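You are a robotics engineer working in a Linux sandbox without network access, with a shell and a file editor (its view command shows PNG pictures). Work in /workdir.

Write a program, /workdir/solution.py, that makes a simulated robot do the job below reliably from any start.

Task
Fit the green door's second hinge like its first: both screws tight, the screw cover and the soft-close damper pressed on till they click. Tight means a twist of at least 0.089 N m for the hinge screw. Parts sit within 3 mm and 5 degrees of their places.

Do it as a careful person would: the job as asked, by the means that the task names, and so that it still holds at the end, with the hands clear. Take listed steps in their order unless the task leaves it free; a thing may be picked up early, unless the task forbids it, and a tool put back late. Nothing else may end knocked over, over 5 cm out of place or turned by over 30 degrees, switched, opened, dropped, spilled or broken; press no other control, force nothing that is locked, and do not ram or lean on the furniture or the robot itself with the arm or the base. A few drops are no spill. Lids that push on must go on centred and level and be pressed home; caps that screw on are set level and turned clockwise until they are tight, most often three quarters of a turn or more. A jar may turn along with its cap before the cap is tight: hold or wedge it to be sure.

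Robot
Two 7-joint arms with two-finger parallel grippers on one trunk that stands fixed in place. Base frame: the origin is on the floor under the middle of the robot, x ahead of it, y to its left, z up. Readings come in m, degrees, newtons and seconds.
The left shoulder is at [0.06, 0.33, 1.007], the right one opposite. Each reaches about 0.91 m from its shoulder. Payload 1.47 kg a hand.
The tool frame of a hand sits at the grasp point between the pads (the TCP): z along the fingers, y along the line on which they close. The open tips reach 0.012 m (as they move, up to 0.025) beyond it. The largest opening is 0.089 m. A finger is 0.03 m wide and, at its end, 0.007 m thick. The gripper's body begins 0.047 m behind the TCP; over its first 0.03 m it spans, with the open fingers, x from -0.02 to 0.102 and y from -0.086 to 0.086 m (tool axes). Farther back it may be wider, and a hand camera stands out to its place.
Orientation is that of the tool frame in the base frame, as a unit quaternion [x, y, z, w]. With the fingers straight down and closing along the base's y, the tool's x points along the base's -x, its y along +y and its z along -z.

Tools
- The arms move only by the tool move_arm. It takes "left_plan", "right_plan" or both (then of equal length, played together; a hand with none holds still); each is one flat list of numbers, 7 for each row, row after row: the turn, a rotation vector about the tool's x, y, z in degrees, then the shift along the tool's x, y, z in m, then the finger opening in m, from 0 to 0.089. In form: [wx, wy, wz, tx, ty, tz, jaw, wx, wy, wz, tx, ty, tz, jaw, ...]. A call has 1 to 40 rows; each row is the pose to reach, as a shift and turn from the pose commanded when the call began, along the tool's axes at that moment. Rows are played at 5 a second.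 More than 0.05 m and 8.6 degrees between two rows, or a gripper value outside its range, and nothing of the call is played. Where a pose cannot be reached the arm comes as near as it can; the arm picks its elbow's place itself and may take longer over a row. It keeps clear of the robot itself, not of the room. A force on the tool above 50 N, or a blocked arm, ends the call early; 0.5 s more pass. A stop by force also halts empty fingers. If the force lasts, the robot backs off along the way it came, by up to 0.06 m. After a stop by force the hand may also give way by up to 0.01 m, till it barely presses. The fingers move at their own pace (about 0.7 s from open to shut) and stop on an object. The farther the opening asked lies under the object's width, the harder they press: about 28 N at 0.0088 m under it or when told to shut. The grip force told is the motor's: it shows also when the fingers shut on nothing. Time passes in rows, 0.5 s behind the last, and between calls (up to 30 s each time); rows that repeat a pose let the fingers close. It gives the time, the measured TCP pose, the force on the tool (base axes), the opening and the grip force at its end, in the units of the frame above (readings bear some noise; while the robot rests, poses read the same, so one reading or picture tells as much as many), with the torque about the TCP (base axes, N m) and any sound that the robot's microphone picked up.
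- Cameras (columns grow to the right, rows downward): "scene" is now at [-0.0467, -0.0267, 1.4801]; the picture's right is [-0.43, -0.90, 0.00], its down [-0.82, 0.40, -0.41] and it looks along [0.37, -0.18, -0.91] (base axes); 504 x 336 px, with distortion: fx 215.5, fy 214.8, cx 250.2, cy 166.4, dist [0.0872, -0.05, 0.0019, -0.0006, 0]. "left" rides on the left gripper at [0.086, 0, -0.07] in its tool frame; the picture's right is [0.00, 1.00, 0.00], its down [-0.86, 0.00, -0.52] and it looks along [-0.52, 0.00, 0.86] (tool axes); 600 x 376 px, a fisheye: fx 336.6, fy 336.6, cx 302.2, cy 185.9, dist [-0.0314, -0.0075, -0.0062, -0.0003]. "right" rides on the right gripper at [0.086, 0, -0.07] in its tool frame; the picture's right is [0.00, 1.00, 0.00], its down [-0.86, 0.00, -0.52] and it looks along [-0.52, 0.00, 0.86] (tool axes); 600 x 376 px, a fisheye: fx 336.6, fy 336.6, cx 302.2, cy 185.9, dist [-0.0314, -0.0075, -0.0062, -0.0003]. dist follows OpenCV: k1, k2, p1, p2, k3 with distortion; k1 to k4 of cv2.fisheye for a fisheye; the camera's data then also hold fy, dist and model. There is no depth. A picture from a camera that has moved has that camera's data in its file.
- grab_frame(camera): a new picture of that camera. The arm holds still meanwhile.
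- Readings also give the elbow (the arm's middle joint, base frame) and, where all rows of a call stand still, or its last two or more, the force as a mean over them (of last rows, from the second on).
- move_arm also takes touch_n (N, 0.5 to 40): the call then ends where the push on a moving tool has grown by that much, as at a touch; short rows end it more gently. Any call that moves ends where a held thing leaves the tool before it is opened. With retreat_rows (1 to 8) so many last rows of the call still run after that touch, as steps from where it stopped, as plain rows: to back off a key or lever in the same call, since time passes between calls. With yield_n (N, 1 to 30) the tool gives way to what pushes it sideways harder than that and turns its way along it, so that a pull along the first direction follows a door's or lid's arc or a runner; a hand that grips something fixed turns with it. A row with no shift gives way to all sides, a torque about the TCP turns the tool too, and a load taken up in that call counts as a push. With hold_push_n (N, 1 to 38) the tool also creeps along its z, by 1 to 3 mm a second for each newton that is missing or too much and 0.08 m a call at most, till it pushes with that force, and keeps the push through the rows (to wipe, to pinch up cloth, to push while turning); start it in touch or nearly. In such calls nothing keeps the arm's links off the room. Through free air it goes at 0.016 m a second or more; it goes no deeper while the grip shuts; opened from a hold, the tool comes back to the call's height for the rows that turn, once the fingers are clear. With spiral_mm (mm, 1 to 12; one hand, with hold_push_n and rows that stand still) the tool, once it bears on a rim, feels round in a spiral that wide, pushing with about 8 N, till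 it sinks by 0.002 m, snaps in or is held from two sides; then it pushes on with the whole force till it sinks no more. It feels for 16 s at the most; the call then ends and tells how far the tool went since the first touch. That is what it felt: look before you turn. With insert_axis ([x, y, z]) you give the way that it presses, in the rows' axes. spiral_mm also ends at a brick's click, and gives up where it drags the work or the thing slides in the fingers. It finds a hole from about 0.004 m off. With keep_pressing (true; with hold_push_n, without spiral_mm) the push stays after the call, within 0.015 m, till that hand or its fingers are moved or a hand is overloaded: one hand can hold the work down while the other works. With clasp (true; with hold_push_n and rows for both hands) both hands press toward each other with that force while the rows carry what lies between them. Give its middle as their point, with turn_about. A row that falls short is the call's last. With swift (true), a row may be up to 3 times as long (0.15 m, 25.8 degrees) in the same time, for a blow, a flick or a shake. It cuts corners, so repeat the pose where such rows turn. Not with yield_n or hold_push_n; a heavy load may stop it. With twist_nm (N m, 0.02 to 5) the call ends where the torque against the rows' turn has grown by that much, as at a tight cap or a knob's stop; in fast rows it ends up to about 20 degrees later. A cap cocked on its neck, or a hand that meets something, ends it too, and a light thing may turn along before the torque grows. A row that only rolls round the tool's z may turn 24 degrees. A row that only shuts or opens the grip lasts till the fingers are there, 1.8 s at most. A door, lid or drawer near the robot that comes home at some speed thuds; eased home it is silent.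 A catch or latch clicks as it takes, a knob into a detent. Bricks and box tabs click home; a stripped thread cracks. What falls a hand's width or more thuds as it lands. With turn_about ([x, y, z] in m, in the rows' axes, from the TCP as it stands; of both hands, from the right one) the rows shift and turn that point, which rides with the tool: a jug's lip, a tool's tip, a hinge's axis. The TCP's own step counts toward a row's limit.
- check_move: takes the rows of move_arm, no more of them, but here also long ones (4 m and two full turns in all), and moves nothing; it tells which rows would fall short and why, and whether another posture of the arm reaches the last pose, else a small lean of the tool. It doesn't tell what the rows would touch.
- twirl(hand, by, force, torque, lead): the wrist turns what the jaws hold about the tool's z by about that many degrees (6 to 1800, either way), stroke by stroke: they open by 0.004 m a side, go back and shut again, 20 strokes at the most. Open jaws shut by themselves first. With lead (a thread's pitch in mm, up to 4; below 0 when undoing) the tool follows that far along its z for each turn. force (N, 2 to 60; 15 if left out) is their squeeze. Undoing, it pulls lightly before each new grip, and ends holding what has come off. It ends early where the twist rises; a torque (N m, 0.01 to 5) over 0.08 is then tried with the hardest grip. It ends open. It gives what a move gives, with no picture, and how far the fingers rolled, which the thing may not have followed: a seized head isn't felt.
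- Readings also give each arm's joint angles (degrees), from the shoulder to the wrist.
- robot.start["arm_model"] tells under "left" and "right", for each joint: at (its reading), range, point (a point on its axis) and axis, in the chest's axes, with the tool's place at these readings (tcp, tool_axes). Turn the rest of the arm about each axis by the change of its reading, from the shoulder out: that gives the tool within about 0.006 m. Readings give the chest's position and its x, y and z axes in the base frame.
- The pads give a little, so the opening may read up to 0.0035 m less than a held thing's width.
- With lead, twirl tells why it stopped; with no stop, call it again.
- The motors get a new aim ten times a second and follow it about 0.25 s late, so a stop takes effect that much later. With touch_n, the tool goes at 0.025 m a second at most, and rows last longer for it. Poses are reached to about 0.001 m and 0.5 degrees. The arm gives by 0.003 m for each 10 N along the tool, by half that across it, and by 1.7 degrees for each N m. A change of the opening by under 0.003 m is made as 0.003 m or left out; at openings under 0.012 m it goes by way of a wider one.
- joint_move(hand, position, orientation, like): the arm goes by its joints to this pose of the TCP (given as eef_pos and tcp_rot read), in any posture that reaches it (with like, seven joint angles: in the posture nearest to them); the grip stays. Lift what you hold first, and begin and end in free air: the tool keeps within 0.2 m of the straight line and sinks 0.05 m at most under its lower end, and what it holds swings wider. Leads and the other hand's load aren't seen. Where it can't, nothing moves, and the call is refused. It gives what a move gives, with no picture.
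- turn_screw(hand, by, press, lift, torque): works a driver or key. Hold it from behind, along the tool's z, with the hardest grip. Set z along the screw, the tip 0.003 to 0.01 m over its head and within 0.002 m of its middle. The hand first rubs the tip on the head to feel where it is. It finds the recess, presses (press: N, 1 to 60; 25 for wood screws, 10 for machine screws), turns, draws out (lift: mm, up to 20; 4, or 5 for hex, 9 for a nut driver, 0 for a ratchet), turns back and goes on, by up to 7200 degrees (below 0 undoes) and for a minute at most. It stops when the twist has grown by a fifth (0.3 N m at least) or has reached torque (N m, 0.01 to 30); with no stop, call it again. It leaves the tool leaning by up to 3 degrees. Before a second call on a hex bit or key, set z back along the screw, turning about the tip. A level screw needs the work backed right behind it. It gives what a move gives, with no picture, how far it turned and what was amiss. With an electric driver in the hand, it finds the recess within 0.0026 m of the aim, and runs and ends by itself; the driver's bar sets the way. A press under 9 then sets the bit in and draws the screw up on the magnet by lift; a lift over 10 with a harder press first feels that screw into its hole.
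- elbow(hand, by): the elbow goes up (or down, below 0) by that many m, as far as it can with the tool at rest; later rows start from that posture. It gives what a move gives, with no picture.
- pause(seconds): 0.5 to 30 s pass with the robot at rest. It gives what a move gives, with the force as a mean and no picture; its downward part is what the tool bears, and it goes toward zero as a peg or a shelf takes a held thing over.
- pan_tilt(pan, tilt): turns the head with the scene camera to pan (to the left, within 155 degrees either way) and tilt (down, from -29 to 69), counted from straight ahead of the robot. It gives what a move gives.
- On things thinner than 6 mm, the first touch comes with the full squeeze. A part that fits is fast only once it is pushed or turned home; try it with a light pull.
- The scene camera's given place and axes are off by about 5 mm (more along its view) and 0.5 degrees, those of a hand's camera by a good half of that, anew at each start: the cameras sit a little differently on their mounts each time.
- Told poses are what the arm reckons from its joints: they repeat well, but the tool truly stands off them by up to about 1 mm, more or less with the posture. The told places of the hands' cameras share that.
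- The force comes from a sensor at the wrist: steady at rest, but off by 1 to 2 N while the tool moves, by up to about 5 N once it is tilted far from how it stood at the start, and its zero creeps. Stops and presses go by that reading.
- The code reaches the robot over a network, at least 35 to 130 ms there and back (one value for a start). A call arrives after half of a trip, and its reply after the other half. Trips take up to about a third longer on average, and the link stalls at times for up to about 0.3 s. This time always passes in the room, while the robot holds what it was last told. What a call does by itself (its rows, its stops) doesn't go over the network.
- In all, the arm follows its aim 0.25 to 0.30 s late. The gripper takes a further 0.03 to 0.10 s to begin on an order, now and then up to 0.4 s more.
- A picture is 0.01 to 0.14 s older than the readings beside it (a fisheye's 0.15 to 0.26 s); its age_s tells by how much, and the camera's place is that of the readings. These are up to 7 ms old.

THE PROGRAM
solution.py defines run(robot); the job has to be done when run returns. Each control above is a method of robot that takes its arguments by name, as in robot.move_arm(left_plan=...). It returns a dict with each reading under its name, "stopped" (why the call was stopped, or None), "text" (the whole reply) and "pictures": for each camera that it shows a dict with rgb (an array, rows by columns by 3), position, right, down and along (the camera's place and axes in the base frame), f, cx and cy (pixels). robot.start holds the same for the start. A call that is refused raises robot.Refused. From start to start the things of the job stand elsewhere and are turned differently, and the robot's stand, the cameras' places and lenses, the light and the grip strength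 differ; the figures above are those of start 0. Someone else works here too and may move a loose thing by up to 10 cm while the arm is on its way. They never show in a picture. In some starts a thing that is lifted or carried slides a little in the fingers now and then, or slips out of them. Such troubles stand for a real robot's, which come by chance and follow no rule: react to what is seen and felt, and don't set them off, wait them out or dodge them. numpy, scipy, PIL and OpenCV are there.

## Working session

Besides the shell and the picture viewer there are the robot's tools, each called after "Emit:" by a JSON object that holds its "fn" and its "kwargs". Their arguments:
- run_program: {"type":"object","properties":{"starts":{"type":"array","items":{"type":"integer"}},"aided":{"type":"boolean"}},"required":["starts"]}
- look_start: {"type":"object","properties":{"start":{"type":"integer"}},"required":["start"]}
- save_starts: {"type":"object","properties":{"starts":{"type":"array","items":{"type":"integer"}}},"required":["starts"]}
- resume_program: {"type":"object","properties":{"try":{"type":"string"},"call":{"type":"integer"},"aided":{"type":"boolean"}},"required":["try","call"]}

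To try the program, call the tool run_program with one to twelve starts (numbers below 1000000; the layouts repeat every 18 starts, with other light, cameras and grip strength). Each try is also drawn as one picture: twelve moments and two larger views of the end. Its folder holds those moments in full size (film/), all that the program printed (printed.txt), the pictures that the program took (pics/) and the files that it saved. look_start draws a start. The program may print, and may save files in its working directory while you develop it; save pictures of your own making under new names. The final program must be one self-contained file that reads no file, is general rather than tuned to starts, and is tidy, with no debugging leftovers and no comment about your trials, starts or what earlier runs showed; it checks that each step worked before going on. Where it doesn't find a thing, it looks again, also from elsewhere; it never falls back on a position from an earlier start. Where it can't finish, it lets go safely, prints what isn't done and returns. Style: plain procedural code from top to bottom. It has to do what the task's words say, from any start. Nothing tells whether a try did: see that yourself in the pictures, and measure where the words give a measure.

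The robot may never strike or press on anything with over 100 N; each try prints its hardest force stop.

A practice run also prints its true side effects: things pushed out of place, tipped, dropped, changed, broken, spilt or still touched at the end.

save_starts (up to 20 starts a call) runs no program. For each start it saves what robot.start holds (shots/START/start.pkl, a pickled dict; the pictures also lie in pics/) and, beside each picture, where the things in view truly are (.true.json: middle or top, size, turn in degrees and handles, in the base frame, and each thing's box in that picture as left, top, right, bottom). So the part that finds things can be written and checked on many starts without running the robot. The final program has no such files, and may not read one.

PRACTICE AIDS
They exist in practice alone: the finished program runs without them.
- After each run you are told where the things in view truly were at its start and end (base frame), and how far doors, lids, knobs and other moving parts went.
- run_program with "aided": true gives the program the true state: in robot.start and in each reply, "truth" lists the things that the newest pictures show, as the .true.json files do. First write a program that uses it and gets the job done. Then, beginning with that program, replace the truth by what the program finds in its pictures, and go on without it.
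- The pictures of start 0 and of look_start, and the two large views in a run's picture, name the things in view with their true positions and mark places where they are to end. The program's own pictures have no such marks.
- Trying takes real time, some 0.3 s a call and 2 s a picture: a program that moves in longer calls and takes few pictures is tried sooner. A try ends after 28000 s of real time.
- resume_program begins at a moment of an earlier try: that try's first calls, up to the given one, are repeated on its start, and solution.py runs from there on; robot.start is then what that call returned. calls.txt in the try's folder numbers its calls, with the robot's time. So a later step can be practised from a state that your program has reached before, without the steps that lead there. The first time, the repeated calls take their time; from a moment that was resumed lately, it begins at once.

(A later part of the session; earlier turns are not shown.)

Emit:
{"fn": "run_program", "kwargs": {"starts": [9,10,11,12,13,14,15,16,17], "aided": true}}

```text
start 9: the program ran to its end; ended at 50 s after 24 calls; force stops 0; side effects: none; picture: runs/007_start9/film.png
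truly, at the start (base frame, m): loose cup hinge middle [0.359, -0.069, 0.752], turned -92.0 degrees; hinge screw middle [0.381, 0.021, 0.743], turned 129.0 degrees; hinge screw middle [0.403, -0.179, 0.743], turned -163.0 degrees; hinge screw cover middle [0.42, 0.225, 0.745], turned 74.0 degrees; soft-close damper middle [0.348, -0.263, 0.751], turned -39.0 degrees; electric cross screwdriver middle [0.493, -0.276, 0.899], turned -91.0 degrees; way bar (green end pushed in: it drives in; red: o middle [0.488, -0.276, 0.848], slid to 0.005 (shut -0.005, open 0.005); handover label middle [0.483, 0.285, 0.8], turned -90.0 degrees; label feeder middle [0.524, 0.285, 0.77], turned -90.0 degrees; electric cross screwdriver shaft middle [0.494, -0.276, 0.795], turned to 0.0 degrees (shut 0.0, open 360.0); tool block middle [0.494, -0.276, 0.775], turned -91.0 degrees; handover box right inner wall middle [0.407, 0.382, 0.741], turned to -0.0 degrees (shut 90.0, open 0.0); handover box right wall top middle [0.407, 0.414, 0.741], turned to -0.0 degrees (shut 90.0, open 0.0); hinge leaflet middle [0.759, -0.065, 0.873], turned -90.0 degrees; handover box right outer wall middle [0.407, 0.447, 0.741], turned to -0.0 degrees (shut 90.0, open 0.0); handover box right back ear middle [0.487, 0.457, 0.741], turned to 0.0 degrees (shut 90.0, open 0.0)
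truly, at the end (base frame, m): loose cup hinge middle [0.359, -0.069, 0.752], turned -92.0 degrees; hinge screw middle [0.381, 0.021, 0.743], turned 129.0 degrees; hinge screw middle [0.403, -0.179, 0.743], turned -163.0 degrees; hinge screw cover middle [0.42, 0.225, 0.745], turned 74.0 degrees; soft-close damper middle [0.348, -0.263, 0.751], turned -39.0 degrees; electric cross screwdriver middle [0.493, -0.276, 0.899], turned -91.0 degrees; way bar (green end pushed in: it drives in; red: o middle [0.488, -0.276, 0.848], slid to 0.005 (shut -0.005, open 0.005); electric cross screwdriver shaft middle [0.494, -0.276, 0.795], turned to 0.0 degrees (shut 0.0, open 360.0); handover box front wall middle [0.326, 0.56, 0.741], turned to 0.0 degrees (shut 90.0, open 0.0); handover box right front ear middle [0.328, 0.458, 0.741], turned to -0.0 degrees (shut 90.0, open 0.0); tool block middle [0.494, -0.276, 0.775], turned -91.0 degrees; handover box middle [0.407, 0.56, 0.741], turned -90.0 degrees; handover box left front ear middle [0.328, 0.662, 0.741], turned to -0.0 degrees (shut 90.0, open 0.0); handover box right outer wall middle [0.407, 0.447, 0.741], turned to -0.0 degrees (shut 90.0, open 0.0); handover box right wall top middle [0.407, 0.414, 0.741], turned to -0.0 degrees (shut 90.0, open 0.0); handover box right inner wall middle [0.407, 0.382, 0.741], turned to -0.0 degrees (shut 90.0, open 0.0)
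truly, parts that move: way bar (green end pushed in: it drives in; red: o slides from -5 (shut) to 5 (open) mm: 5 at the start, 5 to 5 on the way, 5 at the end; electric cross screwdriver shaft turns from 0 (shut) to 360 (open) degrees: 0 at the start, 0 to 0 on the way, 0 at the end; handover box right inner wall turns from 90 (shut) to 0 (open) degrees: -0 at the start, -0 to -0 on the way, -0 at the end; handover box right wall top turns from 90 (shut) to 0 (open) degrees: -0 at the start, -0 to -0 on the way, -0 at the end; handover box right outer wall turns from 90 (shut) to 0 (open) degrees: -0 at the start, -0 to -0 on the way, -0 at the end; handover box right back ear turns from 90 (shut) to 0 (open) degrees: 0 at the start, 0 to 0 on the way, 0 at the end; handover box front wall turns from 90 (shut) to 0 (open) degrees: 0 at the start, 0 to 0 on the way, 0 at the end; handover box right front ear turns from 90 (shut) to 0 (open) degrees: -0 at the start, -0 to -0 on the way, -0 at the end

start 10: the program ran to its end; ended at 49 s after 24 calls; force stops 0; side effects: none; picture: runs/007_start10/film.png
truly, at the start (base frame, m): loose cup hinge middle [0.389, -0.245, 0.762], turned -69.0 degrees; hinge screw middle [0.254, -0.003, 0.743], turned -122.0 degrees; hinge screw middle [0.318, 0.108, 0.743], turned 80.0 degrees; hinge screw cover middle [0.329, 0.013, 0.745], turned -113.0 degrees; soft-close damper middle [0.319, 0.166, 0.751], turned -50.0 degrees; electric cross screwdriver middle [0.505, -0.26, 0.899], turned -92.0 degrees; handover label middle [0.433, 0.335, 0.8], turned -90.0 degrees; label feeder middle [0.474, 0.335, 0.77], turned -90.0 degrees; way bar (green end pushed in: it drives in; red: o middle [0.5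, -0.26, 0.848], slid to 0.005 (shut -0.005, open 0.005); electric cross screwdriver shaft middle [0.505, -0.26, 0.795], turned to 0.0 degrees (shut 0.0, open 360.0); tool block middle [0.506, -0.26, 0.775], turned -92.0 degrees; handover box right inner wall middle [0.357, 0.432, 0.741], turned to -0.0 degrees (shut 90.0, open 0.0); hinge leaflet middle [0.709, -0.015, 0.873], turned -90.0 degrees; handover box right wall top middle [0.357, 0.464, 0.741], turned to -0.0 degrees (shut 90.0, open 0.0); handover box right outer wall middle [0.357, 0.497, 0.741], turned to -0.0 degrees (shut 90.0, open 0.0); handover box right back ear middle [0.437, 0.507, 0.741], turned to 0.0 degrees (shut 90.0, open 0.0)
truly, at the end (base frame, m): loose cup hinge middle [0.389, -0.245, 0.762], turned -69.0 degrees; hinge screw middle [0.254, -0.003, 0.743], turned -122.0 degrees; hinge screw middle [0.318, 0.108, 0.743], turned 80.0 degrees; hinge screw cover middle [0.329, 0.013, 0.745], turned -113.0 degrees; soft-close damper middle [0.319, 0.166, 0.751], turned -50.0 degrees; handover box right front ear middle [0.278, 0.508, 0.741], turned to -0.0 degrees (shut 90.0, open 0.0); handover box front wall middle [0.276, 0.61, 0.741], turned to 0.0 degrees (shut 90.0, open 0.0); handover box right outer wall middle [0.357, 0.497, 0.741], turned to -0.0 degrees (shut 90.0, open 0.0); handover box right wall top middle [0.357, 0.464, 0.741], turned to -0.0 degrees (shut 90.0, open 0.0); handover box right inner wall middle [0.357, 0.432, 0.741], turned to -0.0 degrees (shut 90.0, open 0.0); handover box middle [0.357, 0.61, 0.741], turned -90.0 degrees; handover label middle [0.433, 0.335, 0.8], turned -90.0 degrees; handover box right back ear middle [0.437, 0.507, 0.741], turned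 to 0.0 degrees (shut 90.0, open 0.0); handover box left front ear middle [0.278, 0.712, 0.741], turned to -0.0 degrees (shut 90.0, open 0.0); electric cross screwdriver middle [0.505, -0.26, 0.899], turned -92.0 degrees; handover box back wall middle [0.438, 0.61, 0.741], turned to -0.0 degrees (shut 90.0, open 0.0)
truly, parts that move: way bar (green end pushed in: it drives in; red: o slides from -5 (shut) to 5 (open) mm: 5 at the start, 5 to 5 on the way, 5 at the end; electric cross screwdriver shaft turns from 0 (shut) to 360 (open) degrees: 0 at the start, 0 to 0 on the way, 0 at the end; handover box right inner wall turns from 90 (shut) to 0 (open) degrees: -0 at the start, -0 to -0 on the way, -0 at the end; handover box right wall top turns from 90 (shut) to 0 (open) degrees: -0 at the start, -0 to -0 on the way, -0 at the end; handover box right outer wall turns from 90 (shut) to 0 (open) degrees: -0 at the start, -0 to -0 on the way, -0 at the end; handover box right back ear turns from 90 (shut) to 0 (open) degrees: 0 at the start, 0 to 0 on the way, 0 at the end; handover box right front ear turns from 90 (shut) to 0 (open) degrees: -0 at the start, -0 to -0 on the way, -0 at the end; handover box front wall turns from 90 (shut) to 0 (open) degrees: 0 at the start, 0 to 0 on the way, 0 at the end

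start 11: the program ran to its end; ended at 49 s after 24 calls; force stops 0; side effects: none; picture: runs/007_start11/film.png
truly, at the start (base frame, m): loose cup hinge middle [0.265, -0.125, 0.756], turned 18.0 degrees; hinge screw middle [0.279, -0.227, 0.743], turned 165.0 degrees; hinge screw middle [0.298, -0.28, 0.743], turned -120.0 degrees; hinge screw cover middle [0.328, -0.01, 0.745], turned 94.0 degrees; soft-close damper middle [0.37, 0.239, 0.751], turned 0.0 degrees; electric cross screwdriver middle [0.483, -0.252, 0.899], turned -82.0 degrees; way bar (green end pushed in: it drives in; red: o middle [0.479, -0.253, 0.848], slid to 0.005 (shut -0.005, open 0.005); electric cross screwdriver shaft middle [0.484, -0.252, 0.795], turned to 0.0 degrees (shut 0.0, open 360.0); tool block middle [0.484, -0.252, 0.775], turned -82.0 degrees; handover label middle [0.433, 0.335, 0.8], turned -90.0 degrees; hinge leaflet middle [0.705, -0.005, 0.873], turned -91.0 degrees; label feeder middle [0.474, 0.335, 0.77], turned -90.0 degrees
truly, at the end (base frame, m): loose cup hinge middle [0.265, -0.125, 0.756], turned 18.0 degrees; hinge screw middle [0.279, -0.227, 0.743], turned 165.0 degrees; hinge screw middle [0.298, -0.28, 0.743], turned -120.0 degrees; hinge screw cover middle [0.328, -0.01, 0.745], turned 94.0 degrees; soft-close damper middle [0.37, 0.239, 0.751], turned 0.0 degrees; handover box right front ear middle [0.278, 0.508, 0.741], turned to -0.0 degrees (shut 90.0, open 0.0); handover box front wall middle [0.276, 0.61, 0.741], turned to 0.0 degrees (shut 90.0, open 0.0); handover box right outer wall middle [0.357, 0.497, 0.741], turned to -0.0 degrees (shut 90.0, open 0.0); handover box right wall top middle [0.357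, 0.464, 0.741], turned to -0.0 degrees (shut 90.0, open 0.0); handover box right inner wall middle [0.357, 0.432, 0.741], turned to -0.0 degrees (shut 90.0, open 0.0); handover box middle [0.357, 0.61, 0.741], turned -90.0 degrees; handover label middle [0.433, 0.335, 0.8], turned -90.0 degrees; electric cross screwdriver middle [0.483, -0.252, 0.899], turned -82.0 degrees; handover box right back ear middle [0.437, 0.507, 0.741], turned to 0.0 degrees (shut 90.0, open 0.0); handover box left front ear middle [0.278, 0.712, 0.741], turned to -0.0 degrees (shut 90.0, open 0.0); handover box back wall middle [0.438, 0.61, 0.741], turned to -0.0 degrees (shut 90.0, open 0.0)
truly, parts that move: way bar (green end pushed in: it drives in; red: o slides from -5 (shut) to 5 (open) mm: 5 at the start, 5 to 5 on the way, 5 at the end; electric cross screwdriver shaft turns from 0 (shut) to 360 (open) degrees: 0 at the start, 0 to 0 on the way, 0 at the end; handover box right front ear turns from 90 (shut) to 0 (open) degrees: -0 at the start, -0 to -0 on the way, -0 at the end; handover box front wall turns from 90 (shut) to 0 (open) degrees: 0 at the start, 0 to 0 on the way, 0 at the end; handover box right outer wall turns from 90 (shut) to 0 (open) degrees: -0 at the start, -0 to -0 on the way, -0 at the end; handover box right wall top turns from 90 (shut) to 0 (open) degrees: -0 at the start, -0 to -0 on the way, -0 at the end; handover box right inner wall turns from 90 (shut) to 0 (open) degrees: -0 at the start, -0 to -0 on the way, -0 at the end; handover box right back ear turns from 90 (shut) to 0 (open) degrees: 0 at the start, 0 to 0 on the way, 0 at the end

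start 12: the program ran to its end; ended at 49 s after 24 calls; force stops 0; side effects: none; picture: runs/007_start12/film.png
truly, at the start (base frame, m): loose cup hinge middle [0.317, -0.281, 0.756], turned 100.0 degrees; hinge screw middle [0.33, -0.068, 0.743], turned 113.0 degrees; hinge screw middle [0.369, -0.203, 0.743], turned 156.0 degrees; hinge screw cover middle [0.255, -0.164, 0.745], turned 67.0 degrees; soft-close damper middle [0.284, 0.05, 0.751], turned 87.0 degrees; electric cross screwdriver middle [0.508, -0.296, 0.899], turned -60.0 degrees; way bar (green end pushed in: it drives in; red: o middle [0.504, -0.298, 0.848], slid to 0.005 (shut -0.005, open 0.005); electric cross screwdriver shaft middle [0.509, -0.295, 0.795], turned to 0.0 degrees (shut 0.0, open 360.0); handover label middle [0.433, 0.285, 0.8], turned -90.0 degrees; tool block middle [0.509, -0.295, 0.775], turned -60.0 degrees; label feeder middle [0.474, 0.285, 0.77], turned -90.0 degrees; hinge leaflet middle [0.706, -0.095, 0.873], turned -92.0 degrees; handover box right inner wall middle [0.357, 0.382, 0.741], turned to -0.0 degrees (shut 90.0, open 0.0)
truly, at the end (base frame, m): loose cup hinge middle [0.317, -0.281, 0.756], turned 100.0 degrees; hinge screw middle [0.33, -0.068, 0.743], turned 113.0 degrees; hinge screw middle [0.369, -0.203, 0.743], turned 156.0 degrees; hinge screw cover middle [0.255, -0.164, 0.745], turned 67.0 degrees; soft-close damper middle [0.284, 0.05, 0.751], turned 87.0 degrees; handover box front wall middle [0.276, 0.56, 0.741], turned to 0.0 degrees (shut 90.0, open 0.0); handover box right front ear middle [0.278, 0.458, 0.741], turned to -0.0 degrees (shut 90.0, open 0.0); handover box middle [0.357, 0.56, 0.741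], turned -90.0 degrees; handover box right outer wall middle [0.357, 0.447, 0.741], turned to -0.0 degrees (shut 90.0, open 0.0); handover box left front ear middle [0.278, 0.662, 0.741], turned to -0.0 degrees (shut 90.0, open 0.0); handover box right wall top middle [0.357, 0.414, 0.741], turned to -0.0 degrees (shut 90.0, open 0.0); electric cross screwdriver middle [0.508, -0.296, 0.899], turned -60.0 degrees; handover box right inner wall middle [0.357, 0.382, 0.741], turned to -0.0 degrees (shut 90.0, open 0.0); handover box left outer wall middle [0.357, 0.673, 0.741], turned to -0.0 degrees (shut 90.0, open 0.0); handover box back wall middle [0.438, 0.56, 0.741], turned to -0.0 degrees (shut 90.0, open 0.0); handover box right back ear middle [0.437, 0.457, 0.741], turned to 0.0 degrees (shut 90.0, open 0.0)
truly, parts that move: way bar (green end pushed in: it drives in; red: o slides from -5 (shut) to 5 (open) mm: 5 at the start, 5 to 5 on the way, 5 at the end; electric cross screwdriver shaft turns from 0 (shut) to 360 (open) degrees: 0 at the start, 0 to 0 on the way, 0 at the end; handover box right inner wall turns from 90 (shut) to 0 (open) degrees: -0 at the start, -0 to -0 on the way, -0 at the end; handover box front wall turns from 90 (shut) to 0 (open) degrees: 0 at the start, 0 to 0 on the way, 0 at the end; handover box right front ear turns from 90 (shut) to 0 (open) degrees: -0 at the start, -0 to -0 on the way, -0 at the end; handover box right outer wall turns from 90 (shut) to 0 (open) degrees: -0 at the start, -0 to -0 on the way, -0 at the end; handover box left front ear turns from 90 (shut) to 0 (open) degrees: -0 at the start, -0 to -0 on the way, -0 at the end; handover box right wall top turns from 90 (shut) to 0 (open) degrees: -0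 at the start, -0 to -0 on the way, -0 at the end

start 13: the program ran to its end; ended at 50 s after 24 calls; force stops 0; side effects: none; picture: runs/007_start13/film.png
truly, at the start (base frame, m): loose cup hinge middle [0.389, -0.151, 0.762], turned -99.0 degrees; hinge screw middle [0.296, -0.244, 0.743], turned 85.0 degrees; hinge screw middle [0.335, 0.098, 0.743], turned -130.0 degrees; hinge screw cover middle [0.355, -0.259, 0.745], turned -155.0 degrees; soft-close damper middle [0.274, 0.131, 0.751], turned -146.0 degrees; electric cross screwdriver middle [0.495, -0.189, 0.899], turned -86.0 degrees; way bar (green end pushed in: it drives in; red: o middle [0.491, -0.189, 0.848], slid to 0.005 (shut -0.005, open 0.005); electric cross screwdriver shaft middle [0.496, -0.189, 0.795], turned to 0.0 degrees (shut 0.0, open 360.0); tool block middle [0.496, -0.189, 0.775], turned -86.0 degrees; handover label middle [0.433, 0.385, 0.8], turned -90.0 degrees; hinge leaflet middle [0.707, 0.022, 0.873], turned -92.0 degrees; label feeder middle [0.474, 0.385, 0.77], turned -90.0 degrees
truly, at the end (base frame, m): loose cup hinge middle [0.389, -0.151, 0.762], turned -99.0 degrees; hinge screw middle [0.296, -0.244, 0.743], turned 85.0 degrees; hinge screw middle [0.335, 0.098, 0.743], turned -130.0 degrees; hinge screw cover middle [0.355, -0.259, 0.745], turned -155.0 degrees; soft-close damper middle [0.274, 0.131, 0.751], turned -146.0 degrees; handover box right front ear middle [0.278, 0.558, 0.741], turned to -0.0 degrees (shut 90.0, open 0.0); handover box right wall top middle [0.357, 0.514, 0.741], turned to -0.0 degrees (shut 90.0, open 0.0); handover box right outer wall middle [0.357, 0.547, 0.741], turned to -0.0 degrees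 (shut 90.0, open 0.0); handover label middle [0.433, 0.385, 0.8], turned -90.0 degrees; handover box right inner wall middle [0.357, 0.482, 0.741], turned to -0.0 degrees (shut 90.0, open 0.0); handover box front wall middle [0.276, 0.66, 0.741], turned to 0.0 degrees (shut 90.0, open 0.0); handover box middle [0.357, 0.66, 0.741], turned -90.0 degrees; handover box right back ear middle [0.437, 0.557, 0.741], turned to 0.0 degrees (shut 90.0, open 0.0); label feeder middle [0.474, 0.385, 0.77], turned -90.0 degrees; handover box back wall middle [0.438, 0.66, 0.741], turned to -0.0 degrees (shut 90.0, open 0.0); handover box left front ear middle [0.278, 0.762, 0.741], turned to -0.0 degrees (shut 90.0, open 0.0)
truly, parts that move: way bar (green end pushed in: it drives in; red: o slides from -5 (shut) to 5 (open) mm: 5 at the start, 5 to 5 on the way, 5 at the end; electric cross screwdriver shaft turns from 0 (shut) to 360 (open) degrees: 0 at the start, 0 to 0 on the way, 0 at the end; handover box right front ear turns from 90 (shut) to 0 (open) degrees: -0 at the start, -0 to -0 on the way, -0 at the end; handover box right wall top turns from 90 (shut) to 0 (open) degrees: -0 at the start, -0 to -0 on the way, -0 at the end; handover box right outer wall turns from 90 (shut) to 0 (open) degrees: -0 at the start, -0 to -0 on the way, -0 at the end; handover box right inner wall turns from 90 (shut) to 0 (open) degrees: -0 at the start, -0 to -0 on the way, -0 at the end; handover box front wall turns from 90 (shut) to 0 (open) degrees: 0 at the start, 0 to 0 on the way, 0 at the end; handover box right back ear turns from 90 (shut) to 0 (open) degrees: 0 at the start, 0 to 0 on the way, 0 at the end

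start 14: the program ran to its end; ended at 50 s after 24 calls; force stops 0; side effects: none; picture: runs/007_start14/film.png
truly, at the start (base frame, m): loose cup hinge middle [0.302, 0.0, 0.752], turned 156.0 degrees; hinge screw middle [0.375, 0.023, 0.743], turned 171.0 degrees; hinge screw middle [0.376, -0.172, 0.743], turned -154.0 degrees; hinge screw cover middle [0.278, -0.231, 0.745], turned 95.0 degrees; soft-close damper middle [0.323, 0.211, 0.751], turned -163.0 degrees; electric cross screwdriver middle [0.486, -0.247, 0.899], turned -105.0 degrees; way bar (green end pushed in: it drives in; red: o middle [0.482, -0.246, 0.848], slid to 0.005 (shut -0.005, open 0.005); electric cross screwdriver shaft middle [0.487, -0.247, 0.795], turned to 0.0 degrees (shut 0.0, open 360.0); tool block middle [0.487, -0.247, 0.775], turned -105.0 degrees; handover label middle [0.433, 0.335, 0.8], turned -90.0 degrees; label feeder middle [0.474, 0.335, 0.77], turned -90.0 degrees; hinge leaflet middle [0.709, -0.015, 0.873], turned -90.0 degrees
truly, at the end (base frame, m): loose cup hinge middle [0.302, 0.0, 0.752], turned 156.0 degrees; hinge screw middle [0.375, 0.023, 0.743], turned 171.0 degrees; hinge screw middle [0.376, -0.172, 0.743], turned -154.0 degrees; hinge screw cover middle [0.278, -0.231, 0.745], turned 95.0 degrees; soft-close damper middle [0.323, 0.211, 0.751], turned -163.0 degrees; handover box right front ear middle [0.278, 0.508, 0.741], turned to -0.0 degrees (shut 90.0, open 0.0); handover box front wall middle [0.276, 0.61, 0.741], turned to 0.0 degrees (shut 90.0, open 0.0); handover box right outer wall middle [0.357, 0.497, 0.741], turned to -0.0 degrees (shut 90.0, open 0.0); handover box right wall top middle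 [0.357, 0.464, 0.741], turned to -0.0 degrees (shut 90.0, open 0.0); handover box right inner wall middle [0.357, 0.432, 0.741], turned to -0.0 degrees (shut 90.0, open 0.0); handover box middle [0.357, 0.61, 0.741], turned -90.0 degrees; handover label middle [0.433, 0.335, 0.8], turned -90.0 degrees; handover box right back ear middle [0.437, 0.507, 0.741], turned to 0.0 degrees (shut 90.0, open 0.0); handover box left front ear middle [0.278, 0.712, 0.741], turned to -0.0 degrees (shut 90.0, open 0.0); electric cross screwdriver middle [0.486, -0.247, 0.899], turned -105.0 degrees; handover box back wall middle [0.438, 0.61, 0.741], turned to -0.0 degrees (shut 90.0, open 0.0)
truly, parts that move: way bar (green end pushed in: it drives in; red: o slides from -5 (shut) to 5 (open) mm: 5 at the start, 5 to 5 on the way, 5 at the end; electric cross screwdriver shaft turns from 0 (shut) to 360 (open) degrees: 0 at the start, 0 to 0 on the way, 0 at the end; handover box right front ear turns from 90 (shut) to 0 (open) degrees: -0 at the start, -0 to -0 on the way, -0 at the end; handover box front wall turns from 90 (shut) to 0 (open) degrees: 0 at the start, 0 to 0 on the way, 0 at the end; handover box right outer wall turns from 90 (shut) to 0 (open) degrees: -0 at the start, -0 to -0 on the way, -0 at the end; handover box right wall top turns from 90 (shut) to 0 (open) degrees: -0 at the start, -0 to -0 on the way, -0 at the end; handover box right inner wall turns from 90 (shut) to 0 (open) degrees: -0 at the start, -0 to -0 on the way, -0 at the end; handover box right back ear turns from 90 (shut) to 0 (open) degrees: 0 at the start, 0 to 0 on the way, 0 at the end

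start 15: the program ran to its end; ended at 49 s after 24 calls; force stops 0; side effects: none; picture: runs/007_start15/film.png
truly, at the start (base frame, m): loose cup hinge middle [0.35, -0.334, 0.752], turned -39.0 degrees; hinge screw middle [0.358, 0.038, 0.743], turned -139.0 degrees; hinge screw middle [0.323, -0.016, 0.743], turned -167.0 degrees; hinge screw cover middle [0.316, -0.097, 0.745], turned 167.0 degrees; soft-close damper middle [0.359, 0.124, 0.751], turned 74.0 degrees; electric cross screwdriver middle [0.557, -0.28, 0.899], turned -88.0 degrees; handover label middle [0.483, 0.285, 0.8], turned -90.0 degrees; way bar (green end pushed in: it drives in; red: o middle [0.552, -0.28, 0.848], slid to 0.005 (shut -0.005, open 0.005); label feeder middle [0.524, 0.285, 0.77], turned -90.0 degrees; electric cross screwdriver shaft middle [0.557, -0.28, 0.795], turned to 0.0 degrees (shut 0.0, open 360.0); tool block middle [0.558, -0.28, 0.775], turned -88.0 degrees; handover box right inner wall middle [0.407, 0.382, 0.741], turned to -0.0 degrees (shut 90.0, open 0.0); handover box right wall top middle [0.407, 0.414, 0.741], turned to -0.0 degrees (shut 90.0, open 0.0); handover box right outer wall middle [0.407, 0.447, 0.741], turned to -0.0 degrees (shut 90.0, open 0.0); handover box right back ear middle [0.487, 0.457, 0.741], turned to 0.0 degrees (shut 90.0, open 0.0); handover box right front ear middle [0.328, 0.458, 0.741], turned to -0.0 degrees (shut 90.0, open 0.0)
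truly, at the end (base frame, m): loose cup hinge middle [0.35, -0.334, 0.752], turned -39.0 degrees; hinge screw middle [0.358, 0.038, 0.743], turned -139.0 degrees; hinge screw middle [0.323, -0.016, 0.743], turned -167.0 degrees; hinge screw cover middle [0.316, -0.097, 0.745], turned 167.0 degrees; soft-close damper middle [0.359, 0.124, 0.751], turned 74.0 degrees; electric cross screwdriver middle [0.557, -0.28, 0.899], turned -88.0 degrees; way bar (green end pushed in: it drives in; red: o middle [0.552, -0.28, 0.848], slid to 0.005 (shut -0.005, open 0.005); handover box front wall middle [0.326, 0.56, 0.741], turned to 0.0 degrees (shut 90.0, open 0.0); handover box right front ear middle [0.328, 0.458, 0.741], turned to -0.0 degrees (shut 90.0, open 0.0); handover box left front ear middle [0.328, 0.662, 0.741], turned to -0.0 degrees (shut 90.0, open 0.0); handover box middle [0.407, 0.56, 0.741], turned -90.0 degrees; handover box right outer wall middle [0.407, 0.447, 0.741], turned to -0.0 degrees (shut 90.0, open 0.0); handover box right wall top middle [0.407, 0.414, 0.741], turned to -0.0 degrees (shut 90.0, open 0.0); electric cross screwdriver shaft middle [0.557, -0.28, 0.795], turned to 0.0 degrees (shut 0.0, open 360.0); handover box right inner wall middle [0.407, 0.382, 0.741], turned to -0.0 degrees (shut 90.0, open 0.0); handover box left outer wall middle [0.407, 0.673, 0.741], turned to -0.0 degrees (shut 90.0, open 0.0)
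truly, parts that move: way bar (green end pushed in: it drives in; red: o slides from -5 (shut) to 5 (open) mm: 5 at the start, 5 to 5 on the way, 5 at the end; electric cross screwdriver shaft turns from 0 (shut) to 360 (open) degrees: 0 at the start, 0 to 0 on the way, 0 at the end; handover box right inner wall turns from 90 (shut) to 0 (open) degrees: -0 at the start, -0 to -0 on the way, -0 at the end; handover box right wall top turns from 90 (shut) to 0 (open) degrees: -0 at the start, -0 to -0 on the way, -0 at the end; handover box right outer wall turns from 90 (shut) to 0 (open) degrees: -0 at the start, -0 to -0 on the way, -0 at the end; handover box right back ear turns from 90 (shut) to 0 (open) degrees: 0 at the start, 0 to 0 on the way, 0 at the end; handover box right front ear turns from 90 (shut) to 0 (open) degrees: -0 at the start, -0 to -0 on the way, -0 at the end; handover box front wall turns from 90 (shut) to 0 (open) degrees: 0 at the start, 0 to 0 on the way, 0 at the end

start 16: the program ran to its end; ended at 51 s after 24 calls; force stops 0; side effects: none; picture: runs/007_start16/film.png
truly, at the start (base frame, m): loose cup hinge middle [0.392, -0.088, 0.765], turned 63.0 degrees; hinge screw middle [0.355, 0.029, 0.743], turned -139.0 degrees; hinge screw middle [0.429, -0.226, 0.743], turned -136.0 degrees; hinge screw cover middle [0.333, -0.173, 0.745], turned -161.0 degrees; soft-close damper middle [0.286, 0.044, 0.751], turned -36.0 degrees; electric cross screwdriver middle [0.517, -0.231, 0.899], turned -83.0 degrees; way bar (green end pushed in: it drives in; red: o middle [0.513, -0.232, 0.848], slid to 0.005 (shut -0.005, open 0.005); electric cross screwdriver shaft middle [0.518, -0.231, 0.795],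 turned to 0.0 degrees (shut 0.0, open 360.0); tool block middle [0.518, -0.231, 0.775], turned -83.0 degrees; handover label middle [0.433, 0.335, 0.8], turned -90.0 degrees; label feeder middle [0.474, 0.335, 0.77], turned -90.0 degrees; hinge leaflet middle [0.708, -0.01, 0.873], turned -89.0 degrees; handover box right inner wall middle [0.357, 0.432, 0.741], turned to -0.0 degrees (shut 90.0, open 0.0); handover box right wall top middle [0.357, 0.464, 0.741], turned to -0.0 degrees (shut 90.0, open 0.0)
truly, at the end (base frame, m): loose cup hinge middle [0.392, -0.088, 0.765], turned 63.0 degrees; hinge screw middle [0.355, 0.029, 0.743], turned -139.0 degrees; hinge screw middle [0.429, -0.226, 0.743], turned -136.0 degrees; hinge screw cover middle [0.333, -0.173, 0.745], turned -161.0 degrees; soft-close damper middle [0.286, 0.044, 0.751], turned -36.0 degrees; handover box right front ear middle [0.278, 0.508, 0.741], turned to -0.0 degrees (shut 90.0, open 0.0); handover box front wall middle [0.276, 0.61, 0.741], turned to 0.0 degrees (shut 90.0, open 0.0); handover box right outer wall middle [0.357, 0.497, 0.741], turned to -0.0 degrees (shut 90.0, open 0.0); handover box right wall top middle [0.357, 0.464, 0.741], turned to -0.0 degrees (shut 90.0, open 0.0); handover box middle [0.357, 0.61, 0.741], turned -90.0 degrees; handover box right inner wall middle [0.357, 0.432, 0.741], turned to -0.0 degrees (shut 90.0, open 0.0); handover label middle [0.433, 0.335, 0.8], turned -90.0 degrees; handover box right back ear middle [0.437, 0.507, 0.741], turned to 0.0 degrees (shut 90.0, open 0.0); handover box left front ear middle [0.278, 0.712, 0.741], turned to -0.0 degrees (shut 90.0, open 0.0); handover box back wall middle [0.438, 0.61, 0.741], turned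 to -0.0 degrees (shut 90.0, open 0.0); handover box left outer wall middle [0.357, 0.723, 0.741], turned to -0.0 degrees (shut 90.0, open 0.0)
truly, parts that move: way bar (green end pushed in: it drives in; red: o slides from -5 (shut) to 5 (open) mm: 5 at the start, 5 to 5 on the way, 5 at the end; electric cross screwdriver shaft turns from 0 (shut) to 360 (open) degrees: 0 at the start, 0 to 0 on the way, 0 at the end; handover box right inner wall turns from 90 (shut) to 0 (open) degrees: -0 at the start, -0 to -0 on the way, -0 at the end; handover box right wall top turns from 90 (shut) to 0 (open) degrees: -0 at the start, -0 to -0 on the way, -0 at the end; handover box right front ear turns from 90 (shut) to 0 (open) degrees: -0 at the start, -0 to -0 on the way, -0 at the end; handover box front wall turns from 90 (shut) to 0 (open) degrees: 0 at the start, 0 to 0 on the way, 0 at the end; handover box right outer wall turns from 90 (shut) to 0 (open) degrees: -0 at the start, -0 to -0 on the way, -0 at the end; handover box right back ear turns from 90 (shut) to 0 (open) degrees: 0 at the start, 0 to 0 on the way, 0 at the end

start 17: the program ran to its end; ended at 51 s after 24 calls; force stops 0; side effects: none; picture: runs/007_start17/film.png
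truly, at the start (base frame, m): loose cup hinge middle [0.335, -0.288, 0.752], turned -78.0 degrees; hinge screw middle [0.334, 0.047, 0.744], turned -174.0 degrees; hinge screw middle [0.285, 0.099, 0.743], turned 59.0 degrees; hinge screw cover middle [0.366, 0.159, 0.745], turned -83.0 degrees; soft-close damper middle [0.3, -0.03, 0.751], turned -73.0 degrees; electric cross screwdriver middle [0.478, -0.219, 0.899], turned -121.0 degrees; handover label middle [0.433, 0.335, 0.8], turned -90.0 degrees; way bar (green end pushed in: it drives in; red: o middle [0.474, -0.216, 0.848], slid to 0.005 (shut -0.005, open 0.005); label feeder middle [0.474, 0.335, 0.77], turned -90.0 degrees; electric cross screwdriver shaft middle [0.479, -0.219, 0.795], turned to 0.0 degrees (shut 0.0, open 360.0); tool block middle [0.479, -0.219, 0.775], turned -121.0 degrees; handover box right inner wall middle [0.357, 0.432, 0.741], turned to -0.0 degrees (shut 90.0, open 0.0); handover box right wall top middle [0.357, 0.464, 0.741], turned to -0.0 degrees (shut 90.0, open 0.0); handover box right back ear middle [0.437, 0.507, 0.741], turned to 0.0 degrees (shut 90.0, open 0.0); handover box right lid wing middle [0.518, 0.516, 0.741], turned to 0.0 degrees (shut 90.0, open 0.0); handover box right outer wall middle [0.357, 0.497, 0.741], turned to -0.0 degrees (shut 90.0, open 0.0)
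truly, at the end (base frame, m): loose cup hinge middle [0.335, -0.288, 0.752], turned -78.0 degrees; hinge screw middle [0.334, 0.047, 0.744], turned -174.0 degrees; hinge screw middle [0.285, 0.099, 0.743], turned 59.0 degrees; hinge screw cover middle [0.366, 0.159, 0.745], turned -83.0 degrees; soft-close damper middle [0.3, -0.03, 0.751], turned -73.0 degrees; handover box right front ear middle [0.278, 0.508, 0.741], turned to -0.0 degrees (shut 90.0, open 0.0); handover box front wall middle [0.276, 0.61, 0.741], turned to 0.0 degrees (shut 90.0, open 0.0); handover box right outer wall middle [0.357, 0.497, 0.741], turned to -0.0 degrees (shut 90.0, open 0.0); handover box right wall top middle [0.357, 0.464, 0.741], turned to -0.0 degrees (shut 90.0, open 0.0); handover box right inner wall middle [0.357, 0.432, 0.741], turned to -0.0 degrees (shut 90.0, open 0.0); handover box middle [0.357, 0.61, 0.741], turned -90.0 degrees; handover label middle [0.433, 0.335, 0.8], turned -90.0 degrees; handover box right back ear middle [0.437, 0.507, 0.741], turned to 0.0 degrees (shut 90.0, open 0.0); handover box left front ear middle [0.278, 0.712, 0.741], turned to -0.0 degrees (shut 90.0, open 0.0); handover box back wall middle [0.438, 0.61, 0.741], turned to -0.0 degrees (shut 90.0, open 0.0); electric cross screwdriver middle [0.478, -0.219, 0.899], turned -121.0 degrees
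truly, parts that move: way bar (green end pushed in: it drives in; red: o slides from -5 (shut) to 5 (open) mm: 5 at the start, 5 to 5 on the way, 5 at the end; electric cross screwdriver shaft turns from 0 (shut) to 360 (open) degrees: 0 at the start, 0 to 0 on the way, 0 at the end; handover box right inner wall turns from 90 (shut) to 0 (open) degrees: -0 at the start, -0 to -0 on the way, -0 at the end; handover box right wall top turns from 90 (shut) to 0 (open) degrees: -0 at the start, -0 to -0 on the way, -0 at the end; handover box right back ear turns from 90 (shut) to 0 (open) degrees: 0 at the start, 0 to 0 on the way, 0 at the end; handover box right lid wing turns from 90 (shut) to 0 (open) degrees: 0 at the start, 0 to 0 on the way, 0 at the end; handover box right outer wall turns from 90 (shut) to 0 (open) degrees: -0 at the start, -0 to -0 on the way, -0 at the end; handover box right front ear turns from 90 (shut) to 0 (open) degrees: -0 at the start, -0 to -0 on the way, -0 at the end
```

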